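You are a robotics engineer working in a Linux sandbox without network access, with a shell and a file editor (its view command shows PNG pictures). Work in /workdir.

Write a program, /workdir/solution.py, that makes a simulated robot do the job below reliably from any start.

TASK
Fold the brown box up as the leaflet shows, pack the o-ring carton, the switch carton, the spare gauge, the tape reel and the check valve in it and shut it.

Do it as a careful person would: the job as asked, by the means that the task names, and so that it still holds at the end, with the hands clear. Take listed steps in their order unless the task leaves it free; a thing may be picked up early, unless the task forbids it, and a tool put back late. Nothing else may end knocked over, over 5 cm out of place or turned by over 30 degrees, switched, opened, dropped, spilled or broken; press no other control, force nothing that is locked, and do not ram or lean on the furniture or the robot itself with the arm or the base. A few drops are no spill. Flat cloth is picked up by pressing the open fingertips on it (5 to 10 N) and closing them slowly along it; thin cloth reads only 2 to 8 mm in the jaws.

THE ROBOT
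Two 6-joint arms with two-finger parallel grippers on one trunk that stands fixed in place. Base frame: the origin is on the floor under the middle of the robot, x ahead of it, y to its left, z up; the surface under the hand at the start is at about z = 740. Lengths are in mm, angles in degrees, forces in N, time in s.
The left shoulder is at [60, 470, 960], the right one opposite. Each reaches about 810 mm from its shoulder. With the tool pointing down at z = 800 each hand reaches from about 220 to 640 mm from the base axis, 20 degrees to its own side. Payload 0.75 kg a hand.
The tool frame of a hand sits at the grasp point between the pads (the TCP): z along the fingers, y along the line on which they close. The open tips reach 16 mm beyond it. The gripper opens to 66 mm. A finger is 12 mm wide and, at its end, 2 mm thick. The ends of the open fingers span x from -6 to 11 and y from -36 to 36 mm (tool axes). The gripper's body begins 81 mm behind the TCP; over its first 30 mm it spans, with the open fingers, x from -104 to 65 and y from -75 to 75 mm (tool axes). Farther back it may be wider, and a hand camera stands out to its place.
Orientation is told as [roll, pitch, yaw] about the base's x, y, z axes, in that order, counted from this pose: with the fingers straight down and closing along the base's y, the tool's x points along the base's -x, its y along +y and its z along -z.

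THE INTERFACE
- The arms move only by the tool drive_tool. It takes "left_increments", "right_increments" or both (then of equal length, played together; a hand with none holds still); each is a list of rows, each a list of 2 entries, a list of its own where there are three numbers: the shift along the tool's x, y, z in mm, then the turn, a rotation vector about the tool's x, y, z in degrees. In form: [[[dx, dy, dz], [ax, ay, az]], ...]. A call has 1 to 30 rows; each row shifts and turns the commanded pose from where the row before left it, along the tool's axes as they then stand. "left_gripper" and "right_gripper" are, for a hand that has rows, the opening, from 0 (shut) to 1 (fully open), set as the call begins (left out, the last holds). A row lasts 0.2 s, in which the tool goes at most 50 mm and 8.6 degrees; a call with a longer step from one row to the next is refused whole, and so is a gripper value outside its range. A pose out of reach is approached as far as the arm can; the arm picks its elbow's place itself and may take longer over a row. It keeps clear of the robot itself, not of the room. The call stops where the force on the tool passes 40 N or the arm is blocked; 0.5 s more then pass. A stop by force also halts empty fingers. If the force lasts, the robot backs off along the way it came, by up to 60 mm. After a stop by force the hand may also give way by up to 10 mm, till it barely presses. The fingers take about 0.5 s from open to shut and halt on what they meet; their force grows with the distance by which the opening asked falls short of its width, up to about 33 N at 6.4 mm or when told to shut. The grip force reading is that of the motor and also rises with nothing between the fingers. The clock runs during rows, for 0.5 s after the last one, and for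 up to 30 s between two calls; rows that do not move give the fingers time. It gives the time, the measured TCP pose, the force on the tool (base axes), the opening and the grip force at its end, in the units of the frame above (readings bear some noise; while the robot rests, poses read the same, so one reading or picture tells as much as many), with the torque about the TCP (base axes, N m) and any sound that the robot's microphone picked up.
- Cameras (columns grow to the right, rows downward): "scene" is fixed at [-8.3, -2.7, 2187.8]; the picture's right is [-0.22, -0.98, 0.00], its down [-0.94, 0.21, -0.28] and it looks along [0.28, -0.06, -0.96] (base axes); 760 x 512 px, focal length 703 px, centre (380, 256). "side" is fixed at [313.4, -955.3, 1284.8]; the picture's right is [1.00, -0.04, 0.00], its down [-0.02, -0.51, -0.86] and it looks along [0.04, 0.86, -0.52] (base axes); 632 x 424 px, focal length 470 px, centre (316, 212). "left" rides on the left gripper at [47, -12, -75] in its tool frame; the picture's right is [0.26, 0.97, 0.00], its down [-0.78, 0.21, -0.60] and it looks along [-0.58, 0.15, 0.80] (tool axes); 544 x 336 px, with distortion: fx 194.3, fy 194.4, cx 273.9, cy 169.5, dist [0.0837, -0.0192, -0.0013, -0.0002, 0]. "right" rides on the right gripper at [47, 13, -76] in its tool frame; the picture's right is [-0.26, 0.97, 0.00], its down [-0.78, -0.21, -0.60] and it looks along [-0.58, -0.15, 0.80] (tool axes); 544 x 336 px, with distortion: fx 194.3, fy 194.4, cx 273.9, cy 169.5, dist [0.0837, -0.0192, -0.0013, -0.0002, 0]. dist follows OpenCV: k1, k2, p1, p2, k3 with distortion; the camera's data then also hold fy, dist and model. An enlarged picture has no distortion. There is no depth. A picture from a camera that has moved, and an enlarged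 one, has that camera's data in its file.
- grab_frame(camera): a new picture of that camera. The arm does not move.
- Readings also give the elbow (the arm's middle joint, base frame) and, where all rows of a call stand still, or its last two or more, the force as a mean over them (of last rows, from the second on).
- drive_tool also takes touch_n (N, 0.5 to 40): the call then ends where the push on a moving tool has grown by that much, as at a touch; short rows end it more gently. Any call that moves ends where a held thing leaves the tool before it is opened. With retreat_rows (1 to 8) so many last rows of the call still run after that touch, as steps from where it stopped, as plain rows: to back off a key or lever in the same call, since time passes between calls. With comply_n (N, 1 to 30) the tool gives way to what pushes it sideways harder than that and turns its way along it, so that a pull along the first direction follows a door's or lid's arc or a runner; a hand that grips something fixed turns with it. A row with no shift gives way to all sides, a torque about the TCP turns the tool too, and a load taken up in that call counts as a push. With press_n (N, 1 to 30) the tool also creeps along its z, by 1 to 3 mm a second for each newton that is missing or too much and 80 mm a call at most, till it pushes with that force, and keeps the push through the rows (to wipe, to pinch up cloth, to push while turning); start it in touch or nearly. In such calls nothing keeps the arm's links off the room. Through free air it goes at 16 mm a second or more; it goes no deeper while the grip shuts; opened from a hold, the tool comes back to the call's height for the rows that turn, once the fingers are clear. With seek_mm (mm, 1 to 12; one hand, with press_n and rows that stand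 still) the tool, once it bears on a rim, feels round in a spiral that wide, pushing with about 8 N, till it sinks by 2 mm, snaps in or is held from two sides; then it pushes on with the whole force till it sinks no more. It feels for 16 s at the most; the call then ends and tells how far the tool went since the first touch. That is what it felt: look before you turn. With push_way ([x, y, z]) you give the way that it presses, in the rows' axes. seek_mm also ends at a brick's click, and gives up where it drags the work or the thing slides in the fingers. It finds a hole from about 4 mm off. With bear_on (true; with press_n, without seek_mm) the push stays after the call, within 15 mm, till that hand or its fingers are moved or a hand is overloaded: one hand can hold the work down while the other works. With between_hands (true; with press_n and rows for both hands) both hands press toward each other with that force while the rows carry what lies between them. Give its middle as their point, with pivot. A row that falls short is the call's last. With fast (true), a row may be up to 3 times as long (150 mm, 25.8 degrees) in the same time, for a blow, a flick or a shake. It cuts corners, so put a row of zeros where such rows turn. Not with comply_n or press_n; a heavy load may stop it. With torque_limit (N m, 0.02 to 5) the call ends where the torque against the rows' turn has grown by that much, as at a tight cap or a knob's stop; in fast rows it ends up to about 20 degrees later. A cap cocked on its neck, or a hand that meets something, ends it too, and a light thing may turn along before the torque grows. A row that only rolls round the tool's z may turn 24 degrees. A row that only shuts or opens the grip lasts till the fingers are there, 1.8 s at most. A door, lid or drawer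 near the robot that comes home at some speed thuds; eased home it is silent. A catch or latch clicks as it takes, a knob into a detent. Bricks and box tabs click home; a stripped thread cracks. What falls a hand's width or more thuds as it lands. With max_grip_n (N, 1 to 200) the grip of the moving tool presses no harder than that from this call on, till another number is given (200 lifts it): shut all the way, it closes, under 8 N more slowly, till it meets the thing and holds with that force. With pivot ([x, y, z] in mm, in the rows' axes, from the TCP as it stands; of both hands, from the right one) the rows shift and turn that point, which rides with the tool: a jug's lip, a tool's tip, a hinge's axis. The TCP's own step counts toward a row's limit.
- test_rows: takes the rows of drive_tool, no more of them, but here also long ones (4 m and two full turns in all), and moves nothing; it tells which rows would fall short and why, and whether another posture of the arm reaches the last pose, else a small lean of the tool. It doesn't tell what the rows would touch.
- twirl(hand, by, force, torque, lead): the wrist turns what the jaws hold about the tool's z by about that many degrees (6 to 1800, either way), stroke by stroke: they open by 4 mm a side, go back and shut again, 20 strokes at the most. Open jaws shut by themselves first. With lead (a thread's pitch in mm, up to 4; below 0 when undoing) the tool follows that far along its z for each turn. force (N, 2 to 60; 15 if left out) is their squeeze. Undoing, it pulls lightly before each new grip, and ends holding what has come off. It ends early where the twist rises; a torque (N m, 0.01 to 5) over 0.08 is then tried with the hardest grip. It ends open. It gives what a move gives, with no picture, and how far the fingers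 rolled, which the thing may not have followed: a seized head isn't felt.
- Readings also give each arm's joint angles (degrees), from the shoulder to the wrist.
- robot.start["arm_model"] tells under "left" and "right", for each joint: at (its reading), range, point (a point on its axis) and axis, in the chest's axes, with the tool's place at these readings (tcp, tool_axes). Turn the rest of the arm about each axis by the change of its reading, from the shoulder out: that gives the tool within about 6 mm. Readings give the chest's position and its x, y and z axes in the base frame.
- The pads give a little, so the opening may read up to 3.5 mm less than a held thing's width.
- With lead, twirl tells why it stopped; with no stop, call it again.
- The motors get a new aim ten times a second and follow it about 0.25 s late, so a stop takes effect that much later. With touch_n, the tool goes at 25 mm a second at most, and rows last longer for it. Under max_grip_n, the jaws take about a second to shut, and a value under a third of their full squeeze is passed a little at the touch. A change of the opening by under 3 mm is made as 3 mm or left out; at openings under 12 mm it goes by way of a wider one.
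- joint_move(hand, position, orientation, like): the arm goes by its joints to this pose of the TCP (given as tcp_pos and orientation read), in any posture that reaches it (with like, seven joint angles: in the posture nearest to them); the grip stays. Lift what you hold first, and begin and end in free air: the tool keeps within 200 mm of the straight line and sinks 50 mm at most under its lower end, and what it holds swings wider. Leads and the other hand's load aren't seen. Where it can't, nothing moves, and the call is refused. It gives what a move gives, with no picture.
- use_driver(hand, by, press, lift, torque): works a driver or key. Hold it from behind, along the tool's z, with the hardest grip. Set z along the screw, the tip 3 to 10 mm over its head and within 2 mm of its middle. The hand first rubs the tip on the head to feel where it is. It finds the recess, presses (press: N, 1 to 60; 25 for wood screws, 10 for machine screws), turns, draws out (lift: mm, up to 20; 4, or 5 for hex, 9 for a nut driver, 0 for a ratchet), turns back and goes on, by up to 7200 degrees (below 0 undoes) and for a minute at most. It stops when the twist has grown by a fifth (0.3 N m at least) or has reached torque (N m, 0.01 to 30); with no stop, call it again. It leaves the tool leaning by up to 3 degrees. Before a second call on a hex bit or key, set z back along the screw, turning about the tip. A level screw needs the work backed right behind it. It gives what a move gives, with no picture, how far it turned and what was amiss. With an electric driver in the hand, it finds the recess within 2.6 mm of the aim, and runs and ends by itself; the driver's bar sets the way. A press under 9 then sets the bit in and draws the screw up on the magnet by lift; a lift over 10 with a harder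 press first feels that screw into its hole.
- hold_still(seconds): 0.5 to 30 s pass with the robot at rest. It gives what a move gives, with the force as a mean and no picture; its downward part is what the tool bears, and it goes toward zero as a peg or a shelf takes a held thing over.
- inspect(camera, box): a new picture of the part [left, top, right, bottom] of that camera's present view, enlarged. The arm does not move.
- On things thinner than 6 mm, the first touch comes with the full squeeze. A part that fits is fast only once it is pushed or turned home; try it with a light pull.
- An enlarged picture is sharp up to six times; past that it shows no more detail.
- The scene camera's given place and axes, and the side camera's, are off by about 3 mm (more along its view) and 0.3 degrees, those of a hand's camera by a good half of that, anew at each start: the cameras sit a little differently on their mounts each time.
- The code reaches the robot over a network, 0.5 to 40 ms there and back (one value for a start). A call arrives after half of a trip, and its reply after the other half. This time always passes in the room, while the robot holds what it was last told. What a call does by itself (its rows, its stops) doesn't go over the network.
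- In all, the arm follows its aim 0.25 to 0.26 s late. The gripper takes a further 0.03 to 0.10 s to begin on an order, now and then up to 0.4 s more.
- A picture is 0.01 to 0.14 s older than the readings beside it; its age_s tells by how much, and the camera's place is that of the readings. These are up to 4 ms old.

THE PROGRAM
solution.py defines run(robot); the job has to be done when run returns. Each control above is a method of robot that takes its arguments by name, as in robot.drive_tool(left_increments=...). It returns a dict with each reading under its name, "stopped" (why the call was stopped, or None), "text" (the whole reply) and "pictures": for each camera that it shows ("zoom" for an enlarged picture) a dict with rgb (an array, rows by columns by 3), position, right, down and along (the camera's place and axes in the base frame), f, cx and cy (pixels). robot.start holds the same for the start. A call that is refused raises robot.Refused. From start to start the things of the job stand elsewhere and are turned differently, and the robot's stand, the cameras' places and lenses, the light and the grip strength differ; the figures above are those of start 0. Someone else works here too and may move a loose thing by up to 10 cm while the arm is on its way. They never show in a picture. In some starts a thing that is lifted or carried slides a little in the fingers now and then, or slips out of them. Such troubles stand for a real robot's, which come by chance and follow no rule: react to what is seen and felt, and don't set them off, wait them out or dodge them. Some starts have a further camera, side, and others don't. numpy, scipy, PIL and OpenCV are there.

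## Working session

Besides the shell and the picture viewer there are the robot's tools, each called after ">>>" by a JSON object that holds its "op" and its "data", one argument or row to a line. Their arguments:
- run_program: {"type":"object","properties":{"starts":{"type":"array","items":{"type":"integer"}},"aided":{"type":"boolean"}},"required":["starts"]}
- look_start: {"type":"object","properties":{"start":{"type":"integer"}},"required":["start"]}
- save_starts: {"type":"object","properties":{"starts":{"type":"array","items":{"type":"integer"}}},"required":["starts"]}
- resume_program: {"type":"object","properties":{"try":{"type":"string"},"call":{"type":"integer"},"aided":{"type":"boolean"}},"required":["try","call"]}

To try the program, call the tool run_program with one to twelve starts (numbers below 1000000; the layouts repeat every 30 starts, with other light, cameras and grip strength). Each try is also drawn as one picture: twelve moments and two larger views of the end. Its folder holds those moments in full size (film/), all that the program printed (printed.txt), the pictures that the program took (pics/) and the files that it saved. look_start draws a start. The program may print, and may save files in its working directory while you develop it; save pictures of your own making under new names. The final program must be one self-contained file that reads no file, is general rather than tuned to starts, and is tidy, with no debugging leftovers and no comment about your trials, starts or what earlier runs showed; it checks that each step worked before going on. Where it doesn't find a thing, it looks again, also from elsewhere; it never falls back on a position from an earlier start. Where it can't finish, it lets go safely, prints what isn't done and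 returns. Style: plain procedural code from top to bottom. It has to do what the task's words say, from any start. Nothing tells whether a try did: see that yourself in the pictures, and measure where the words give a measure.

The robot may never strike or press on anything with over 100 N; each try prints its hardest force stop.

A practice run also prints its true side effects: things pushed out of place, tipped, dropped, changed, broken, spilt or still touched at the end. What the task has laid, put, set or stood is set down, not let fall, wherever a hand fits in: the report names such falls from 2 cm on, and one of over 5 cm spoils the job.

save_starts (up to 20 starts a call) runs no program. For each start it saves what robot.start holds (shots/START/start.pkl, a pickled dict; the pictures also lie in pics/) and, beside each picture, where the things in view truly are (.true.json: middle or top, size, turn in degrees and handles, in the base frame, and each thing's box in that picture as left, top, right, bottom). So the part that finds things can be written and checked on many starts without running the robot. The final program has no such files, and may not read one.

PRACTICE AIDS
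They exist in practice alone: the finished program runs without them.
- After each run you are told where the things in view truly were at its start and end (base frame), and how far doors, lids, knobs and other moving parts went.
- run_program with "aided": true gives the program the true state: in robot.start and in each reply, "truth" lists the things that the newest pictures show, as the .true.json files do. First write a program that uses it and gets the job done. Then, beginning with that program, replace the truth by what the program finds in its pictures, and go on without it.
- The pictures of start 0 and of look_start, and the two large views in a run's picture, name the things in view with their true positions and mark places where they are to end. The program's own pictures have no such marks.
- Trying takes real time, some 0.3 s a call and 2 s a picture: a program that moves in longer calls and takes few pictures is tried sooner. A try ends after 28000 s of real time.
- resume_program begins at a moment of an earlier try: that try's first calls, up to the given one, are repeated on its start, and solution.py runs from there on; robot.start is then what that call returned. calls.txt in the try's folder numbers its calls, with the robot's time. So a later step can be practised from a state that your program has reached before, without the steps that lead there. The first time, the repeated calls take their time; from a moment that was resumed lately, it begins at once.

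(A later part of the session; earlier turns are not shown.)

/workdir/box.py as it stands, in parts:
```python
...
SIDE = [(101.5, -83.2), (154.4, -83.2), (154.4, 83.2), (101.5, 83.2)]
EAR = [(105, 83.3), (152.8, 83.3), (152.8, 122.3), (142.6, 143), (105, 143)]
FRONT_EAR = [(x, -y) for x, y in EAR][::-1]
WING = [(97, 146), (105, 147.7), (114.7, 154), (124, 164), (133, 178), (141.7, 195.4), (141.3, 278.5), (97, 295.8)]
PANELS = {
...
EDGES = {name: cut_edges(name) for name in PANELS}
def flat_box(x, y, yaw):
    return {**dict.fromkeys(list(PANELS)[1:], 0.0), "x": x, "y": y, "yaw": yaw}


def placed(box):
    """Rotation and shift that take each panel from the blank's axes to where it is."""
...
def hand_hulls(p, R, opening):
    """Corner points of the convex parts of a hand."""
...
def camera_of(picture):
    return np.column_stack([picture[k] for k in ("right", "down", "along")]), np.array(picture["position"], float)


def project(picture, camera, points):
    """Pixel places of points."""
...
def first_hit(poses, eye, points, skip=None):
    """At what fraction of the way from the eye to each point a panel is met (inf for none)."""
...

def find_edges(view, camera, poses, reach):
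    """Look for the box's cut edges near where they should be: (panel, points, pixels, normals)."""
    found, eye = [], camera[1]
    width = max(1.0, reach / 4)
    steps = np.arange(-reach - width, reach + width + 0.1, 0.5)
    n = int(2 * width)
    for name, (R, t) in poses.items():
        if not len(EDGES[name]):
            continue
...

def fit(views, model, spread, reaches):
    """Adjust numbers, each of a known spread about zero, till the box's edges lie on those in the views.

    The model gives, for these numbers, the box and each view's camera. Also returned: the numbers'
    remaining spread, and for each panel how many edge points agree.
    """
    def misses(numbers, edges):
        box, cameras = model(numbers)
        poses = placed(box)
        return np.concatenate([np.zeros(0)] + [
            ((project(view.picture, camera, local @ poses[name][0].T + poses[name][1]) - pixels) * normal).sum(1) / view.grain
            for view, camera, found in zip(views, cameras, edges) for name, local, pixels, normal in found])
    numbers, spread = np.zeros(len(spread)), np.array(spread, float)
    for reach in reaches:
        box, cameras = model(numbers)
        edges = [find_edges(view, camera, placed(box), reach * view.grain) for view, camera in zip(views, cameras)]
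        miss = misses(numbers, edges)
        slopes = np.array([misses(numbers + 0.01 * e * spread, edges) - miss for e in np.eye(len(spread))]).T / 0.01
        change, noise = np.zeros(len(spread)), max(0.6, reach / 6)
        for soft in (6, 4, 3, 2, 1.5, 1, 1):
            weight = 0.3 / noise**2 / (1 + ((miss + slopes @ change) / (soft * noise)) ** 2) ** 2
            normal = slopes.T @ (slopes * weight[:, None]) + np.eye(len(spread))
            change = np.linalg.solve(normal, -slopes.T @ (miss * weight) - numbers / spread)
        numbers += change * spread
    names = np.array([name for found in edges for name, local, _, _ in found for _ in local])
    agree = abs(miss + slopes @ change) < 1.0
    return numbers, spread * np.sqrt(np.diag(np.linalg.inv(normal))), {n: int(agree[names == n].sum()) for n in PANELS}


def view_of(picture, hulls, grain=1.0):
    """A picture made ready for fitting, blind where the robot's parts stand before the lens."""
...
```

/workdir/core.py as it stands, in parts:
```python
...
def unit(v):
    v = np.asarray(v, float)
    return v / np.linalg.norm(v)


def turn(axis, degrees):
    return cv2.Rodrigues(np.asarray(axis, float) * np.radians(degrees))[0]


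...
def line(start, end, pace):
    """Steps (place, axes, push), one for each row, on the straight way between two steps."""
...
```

```bash
cd /workdir; cat > t3.py <<'E'
exec(open('tools.py').read())
np.set_printoptions(precision=2)
res=pickle.load(open('calres.pkl','rb')); acc={}
for st in (11,8):
    out,T=pickle.load(open(f'runs/024_start{st}/calib.pkl','rb')); B=flat_box(*json.load(open('boxpose.json'))[str(st)]); poses=placed(B)
    for (h,way,r),d in zip(out[1:],res[st]):
        pic=r['pictures'][h]; p,R=hand_from(h,pic); v=view_of(pic,hand_hulls(p,R,66)[:2]); cam=camera_of(pic); n=d[3]; T=turn(n[:3],1); cam=(T@cam[0],p+T@(cam[1]-p)+n[3:])
        for name,local,px,nr in find_edges(v,cam,poses,4):
            for l,a,b in zip(local,px,nr):
                e=EDGES[name][np.argmin(np.linalg.norm(EDGES[name][:,:2]-l[:2],axis=1))]; Rr,t=poses[name]
                q0,q1=project(pic,cam,np.array([l,l+e[3:]])@Rr.T+t); sc=(q1-q0)@b
                if sc>.8: acc.setdefault((name,round(e[3],1),round(e[4],1),round(l[1]) if name=='inner' and e[4]<-.9 else 0),[]).append(((a-q0)@b/sc,(cam[1]-t-Rr@l)@(Rr@e[3:])>0))
for k,a in sorted(acc.items()):
    a=np.array(a); print(k,len(a),'cut seen %.2f'%np.median(a[a[:,1]==1,0]) if (a[:,1]==1).sum()>5 else '-','hidden %.2f'%np.median(a[a[:,1]==0,0]) if (a[:,1]==0).sum()>5 else '-')
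ims=[]
for st in (11,8,0,3):
    s=pickle.load(open(f'shots/{st}/start.pkl','rb'))
    for h in HANDS: ims.append(cv2.resize(np.clip(s['pictures'][h]['rgb'][85:205,170:400]*1.8,0,255).astype(np.uint8),None,fx=4,fy=4,interpolation=cv2.INTER_CUBIC))
sheet(ims[:6],2)
E
python3 t3.py
```

```text
('back', np.float64(0.0), np.float64(1.0), 0) 12 - hidden 0.91
('back', np.float64(1.0), np.float64(-0.0), 0) 299 cut seen 0.06 hidden 0.11
('back ear+', np.float64(-1.0), np.float64(-0.0), 0) 299 cut seen 0.40 hidden 0.32
('back ear+', np.float64(0.0), np.float64(1.0), 0) 177 cut seen 0.25 hidden 0.19
('back ear+', np.float64(0.9), np.float64(0.4), 0) 84 cut seen 0.03 hidden -0.01
('back ear+', np.float64(1.0), np.float64(-0.0), 0) 131 cut seen -0.37 hidden -0.32
('back ear-', np.float64(-1.0), np.float64(-0.0), 0) 9 - hidden -0.15
('back ear-', np.float64(-0.9), np.float64(0.4), 0) 18 - hidden -0.01
('back ear-', np.float64(0.0), np.float64(1.0), 0) 72 cut seen 0.11 hidden 0.10
('back ear-', np.float64(1.0), np.float64(-0.0), 0) 19 cut seen 0.32 -
('flap', np.float64(-1.0), np.float64(0.3), 0) 8 - hidden 0.68
('flap', np.float64(0.0), np.float64(1.0), 0) 330 - hidden -0.02
('flap', np.float64(1.0), np.float64(0.3), 0) 173 cut seen 0.02 hidden 0.04
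('front', np.float64(-1.0), np.float64(-0.0), 0) 2 - -
('front', np.float64(0.0), np.float64(-1.0), 0) 19 cut seen 1.06 -
('front', np.float64(1.0), np.float64(-0.0), 0) 33 cut seen -0.13 hidden -0.15
('front ear+', np.float64(-1.0), np.float64(-0.0), 0) 97 cut seen -0.02 hidden -0.02
('front ear+', np.float64(0.0), np.float64(-1.0), 0) 156 cut seen 0.07 hidden -0.01
('front ear+', np.float64(0.9), np.float64(-0.4), 0) 77 cut seen 0.11 hidden 0.13
('front ear+', np.float64(1.0), np.float64(-0.0), 0) 116 cut seen -0.12 hidden -0.09
('front ear-', np.float64(-1.0), np.float64(-0.0), 0) 48 - hidden -0.10
('front ear-', np.float64(-0.9), np.float64(-0.4), 0) 46 - hidden 0.19
('front ear-', np.float64(0.0), np.float64(-1.0), 0) 96 cut seen 0.03 hidden -0.00
('front ear-', np.float64(1.0), np.float64(-0.0), 0) 23 cut seen 0.12 -
('inner', np.float64(-1.0), np.float64(-0.1), 0) 85 cut seen -0.01 hidden -0.00
('inner', np.float64(0.0), np.float64(-1.0), -201) 214 cut seen -0.22 hidden -0.21
('inner', np.float64(0.0), np.float64(-1.0), -198) 429 cut seen 0.02 hidden 0.02
('inner', np.float64(1.0), np.float64(-0.1), 0) 249 cut seen 0.02 hidden -0.02
('lid', np.float64(0.0), np.float64(1.0), 0) 15 - hidden 0.30
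('lid', np.float64(1.0), np.float64(-0.0), 0) 30 cut seen 0.59 -
('rim', np.float64(-1.0), np.float64(-0.0), 0) 9 - hidden -0.21
('rim', np.float64(1.0), np.float64(-0.0), 0) 21 - hidden -0.17
('side+', np.float64(1.0), np.float64(-0.0), 0) 621 cut seen 0.01 hidden 0.02
('side-', np.float64(-1.0), np.float64(-0.0), 0) 140 - hidden 0.06
('wing+', np.float64(0.2), np.float64(-1.0), 0) 44 cut seen 0.27 hidden 0.13
('wing+', np.float64(0.4), np.float64(0.9), 0) 172 cut seen -0.01 hidden 0.01
('wing+', np.float64(0.5), np.float64(-0.8), 0) 48 cut seen 0.39 hidden 0.29
('wing+', np.float64(0.7), np.float64(-0.7), 0) 85 cut seen 0.16 hidden 0.12
('wing+', np.float64(0.8), np.float64(-0.5), 0) 110 cut seen -0.01 hidden -0.03
('wing+', np.float64(0.9), np.float64(-0.4), 0) 97 cut seen 0.02 hidden -0.04
('wing+', np.float64(1.0), np.float64(0.0), 0) 413 cut seen 0.09 hidden 0.06
('wing-', np.float64(-1.0), np.float64(0.0), 0) 12 - hidden 0.21
('wing-', np.float64(-0.9), np.float64(-0.4), 0) 5 - -
('wing-', np.float64(-0.8), np.float64(-0.5), 0) 16 - hidden 0.06
('wing-', np.float64(-0.7), np.float64(-0.7), 0) 17 - hidden 0.39
('wing-', np.float64(-0.5), np.float64(-0.8), 0) 14 - hidden 0.52
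('wing-', np.float64(-0.4), np.float64(0.9), 0) 32 - hidden -0.08
('wing-', np.float64(-0.2), np.float64(-1.0), 0) 16 - hidden 0.31
```

View /workdir/v/a.png

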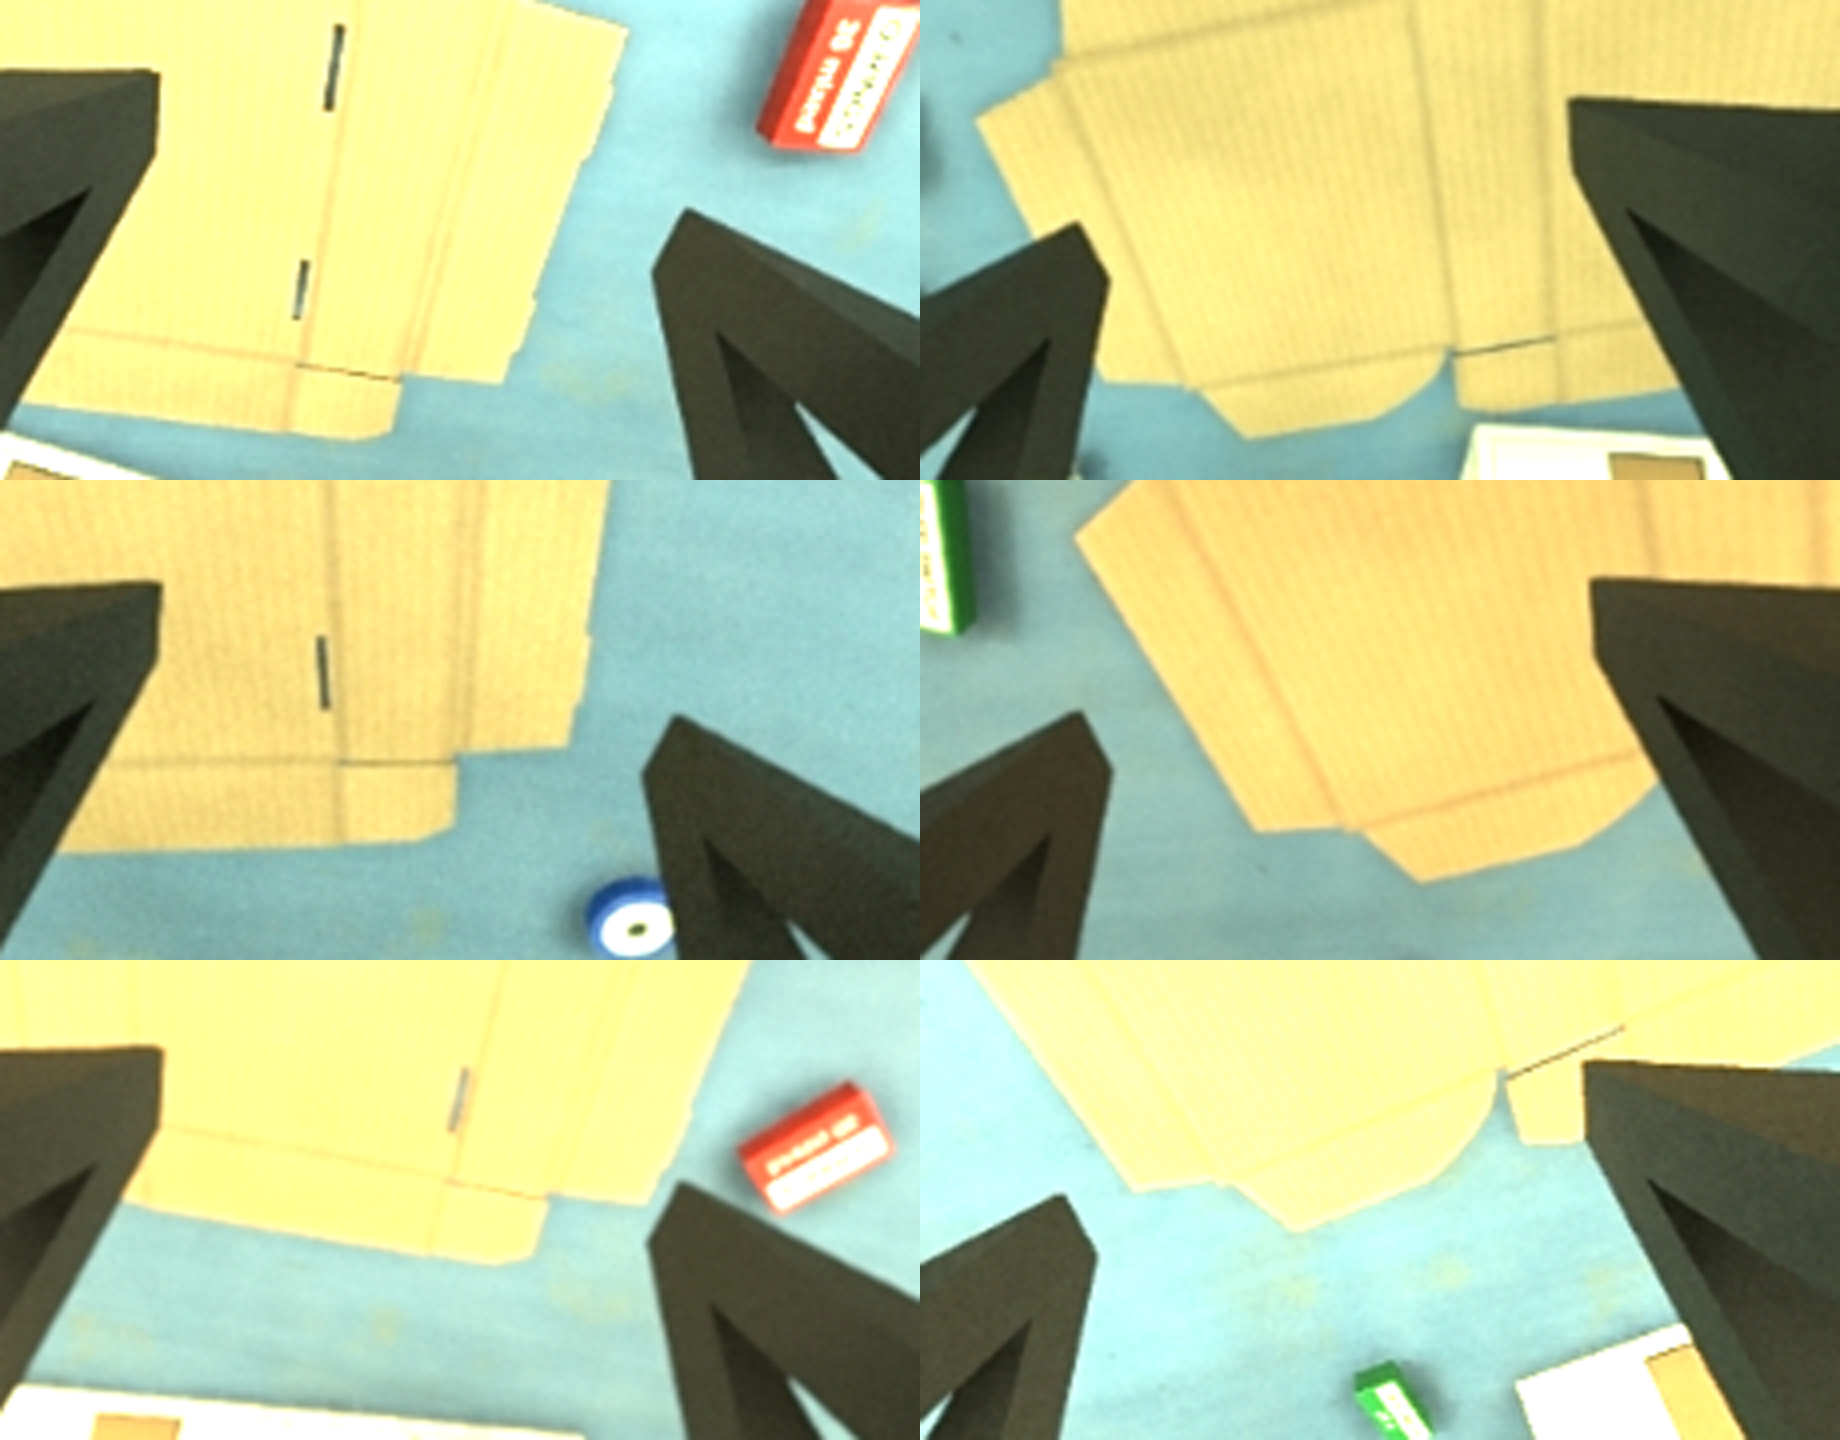

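```bash
cd /workdir; python3 - <<'E'
s=open('box.py').read()
s=s.replace("EAR = [(105, 83.3), (152.8, 83.3), (152.8, 122.3), (142.6, 143), (105, 143)]","EAR = [(104.8, 83.3), (152.6, 83.3), (152.6, 122.6), (142.6, 143.1), (104.8, 143.1)]")
s=s.replace("(105, 147.7), (114.7, 154), (124, 164)","(105, 147.4), (114.9, 153.7), (124, 164)").replace("-= 3.2","-= 3.0")
a=s.index("def find_edges"); b=s.index("def fit(")
s=s[:a]+'''def edge_near(image, pixels, normal, reach):
    """Where the image falls most steeply along each normal, and whether that is a clear edge."""
    width = max(1.0, reach / 4)
    steps, n = np.arange(-reach - width, reach + width + 0.1, 0.5), int(2 * width)
    grid = (pixels[:, None] + steps[:, None] * normal[:, None]).astype(np.float32)
    total = cv2.remap(image, grid, None, cv2.INTER_LINEAR, borderValue=np.nan)
    blind = np.cumsum(np.isnan(total), 1)
    total = np.cumsum(np.clip(np.nan_to_num(total), -0.2, 1.3), 1)
    step = (2 * total[:, n:-n] - total[:, :-2 * n] - total[:, 2 * n:]) / n
    step[blind[:, 2 * n:] > blind[:, :-2 * n]] = 0
    offsets = steps[n:-n] + 0.25
    k = np.clip(np.argmax(step * (1 - 0.3 * (offsets / reach) ** 2), 1), 1, len(offsets) - 2)
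    before, peak, after = (step[np.arange(len(k)), k + d] for d in (-1, 0, 1))
    shift = offsets[k] + 0.25 * (before - after) / np.minimum(before - 2 * peak + after, -1e-6)
    good = (peak > 0.2) & (peak >= np.maximum(before, after)) & (np.minimum(before, after) > 0)
    return pixels + shift[:, None] * normal, good


def normals(picture, camera, points, along):
    """Pixel places of points on edges, and the unit normals of the edges there."""
    pixels = project(picture, camera, points)
    tangent = project(picture, camera, points + along) - pixels
    return pixels, tangent[:, ::-1] * [1, -1] / (np.linalg.norm(tangent, axis=1)[:, None] + 1e-9)


def find_edges(view, camera, poses, reach):
    """Look for the box's cut edges near where they should be: (panel, points, pixels, normals)."""
    found, eye, width = [], camera[1], max(1.0, reach / 4)
    for name, (R, t) in list(poses.items())[1:]:
        facing = np.sign((eye - t) @ R[:, 2])
        local = EDGES[name][:, :3] + 1.5 * facing * UP
        points, out = local @ R.T + t, EDGES[name][:, 3:] @ R.T
        pixels, normal = normals(view.picture, camera, points, np.cross(R[:, 2], out))
        scale = ((project(view.picture, camera, points + out) - pixels) * normal).sum(1)
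        normal, scale = normal * np.sign(scale)[:, None], abs(scale) + 1e-6
        cut = ((project(view.picture, camera, points - 3 * facing * R[:, 2]) - pixels) * normal).sum(1)
        clear = np.isinf(first_hit(poses, eye, points + out * (2 * width / scale)[:, None], name))
        good = (clear | (cut > 1.5 * width)) & (first_hit(poses, eye, points, name) > 0.99)
        good &= (25 * scale > 2 * width) & ((points - eye) @ camera[0][:, 2] > 20)
        if good.any():
            pixels, seen = edge_near(view.card, pixels[good], normal[good], reach)
            found.append((name, local[good][seen], pixels[seen], normal[good][seen]))
    return found


'''+s[b:]
open('box.py','w').write(s)
E
cat > t4.py <<'E'
exec(open('tools.py').read())
np.set_printoptions(precision=2)
data=[]
for st in range(20):
    S.reply=pickle.load(open(f'shots/{st}/start.pkl','rb'))
    for h in HANDS:
        pic=S.reply['pictures'][h]; g=pic['rgb'].max(2).astype(np.float32); data.append((st,h,pic,MOUNT[h],np.clip(2-g/np.percentile(g[100:200,170:400],60)*2.2,0,1)))
def lines(g):
    P=[];A=[]
    for s in (1,-1):
        c=np.array([(g[0],s*g[1],-22),(g[2],s*33,0),(g[3],s*33,0),(g[4],s*g[5],-22)])
        for a,b in zip(c,c[1:]):
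            P+=list(np.linspace(a,b,12)[2:-2]); A+=[s*unit(b-a)]*8
    return np.array(P),np.array(A)
g=np.array([13,37,5.5,-5.5,-12,34.5]); sh=np.zeros((len(data),3))
for reach in (14,10,6,4,3,3):
    E=[]
    for (st,h,pic,cam,im),d in zip(data,sh):
        P,A=lines(g); px,n=normals(pic,(cam[0],cam[1]+d),P,A); f,good=edge_near(im,px,-n,reach); E.append((f,n,good))
    def res(x):
        P,A=lines(x[:6]); r=[x[6:]/2.5*.3,(x[:6]-[13,37,5.5,-5.5,-12,34.5])/30]
        for (st,h,pic,cam,im),d,(f,n,good) in zip(data,x[6:].reshape(-1,3),E): r.append(((project(pic,(cam[0],cam[1]+d),P)-f)*n).sum(1)[good])
        return np.concatenate(r)
    s=least_squares(res,np.r_[g,sh.ravel()],loss='soft_l1',f_scale=max(.4,reach/6),max_nfev=8); g=s.x[:6]; sh=s.x[6:].reshape(-1,3); print(reach,g,np.median(abs(s.fun[126:])),np.mean([e[2].mean() for e in E]))
for d,s_ in zip(data,sh):
    if d[0] in (8,11): print(d[0],d[1],s_)
for k in (0,1): print(sh[k::2].mean(0),sh[k::2].std(0))
E
python3 t4.py
```

```text
14 [ 11.21  44.17   6.38  -4.05 -11.89  35.09] 0.15040241820883027 0.9578125
10 [ 10.26  44.59   6.47  -3.98 -11.77  35.04] 0.12741500336201186 0.9869791666666667
6 [ 10.16  44.96   6.48  -3.98 -11.76  35.04] 0.12427163129009493 0.984375
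4 [ 10.15  45.09   6.5   -3.97 -11.77  35.06] 0.1332388127246045 0.9755208333333334
3 [ 10.13  45.22   6.52  -3.95 -11.77  35.07] 0.13187665485564107 0.9734375
3 [ 10.14  45.18   6.52  -3.95 -11.75  35.07] 0.13215945667125112 0.9744791666666666
8 left [1.24 0.21 0.27]
8 right [ 1.27  0.25 -0.6 ]
11 left [-2.43  0.46  0.09]
11 right [ 1.97  2.21 -4.74]
[ 0.4   0.43 -0.41] [1.72 0.88 2.03]
[-0.3   0.65  0.12] [1.89 0.97 2.13]
```

```bash
cd /workdir; cat > t5.py <<'E'
exec(open('tools.py').read())
ims=[]
for st in range(20):
    s=pickle.load(open(f'shots/{st}/start.pkl','rb')); pic=s['pictures']['scene']
    X,Y=np.meshgrid(np.arange(900,100,-3.),np.arange(660,-660,-3.),indexing='ij'); px=project(pic,camera_of(pic),np.c_[X.ravel(),Y.ravel(),np.full(X.size,740.)]).reshape(*X.shape,2).astype(np.float32)
    im=cv2.remap(pic['rgb'],px,None,cv2.INTER_LINEAR)
    for x in (200,400,600): cv2.line(im,(0,(900-x)//3),(440,(900-x)//3),(255,255,0),1)
    cv2.line(im,(220,0),(220,270),(255,255,0),1); cv2.putText(im,str(st),(3,20),0,.7,(255,0,0),2); ims.append(im)
sheet(ims,4)
sheet([pickle.load(open(f'shots/{st}/start.pkl','rb'))['pictures']['side']['rgb'] for st in (0,4,11,12)],2,'v/b.png')
E
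python3 t5.py
```

```text
(no output)
```

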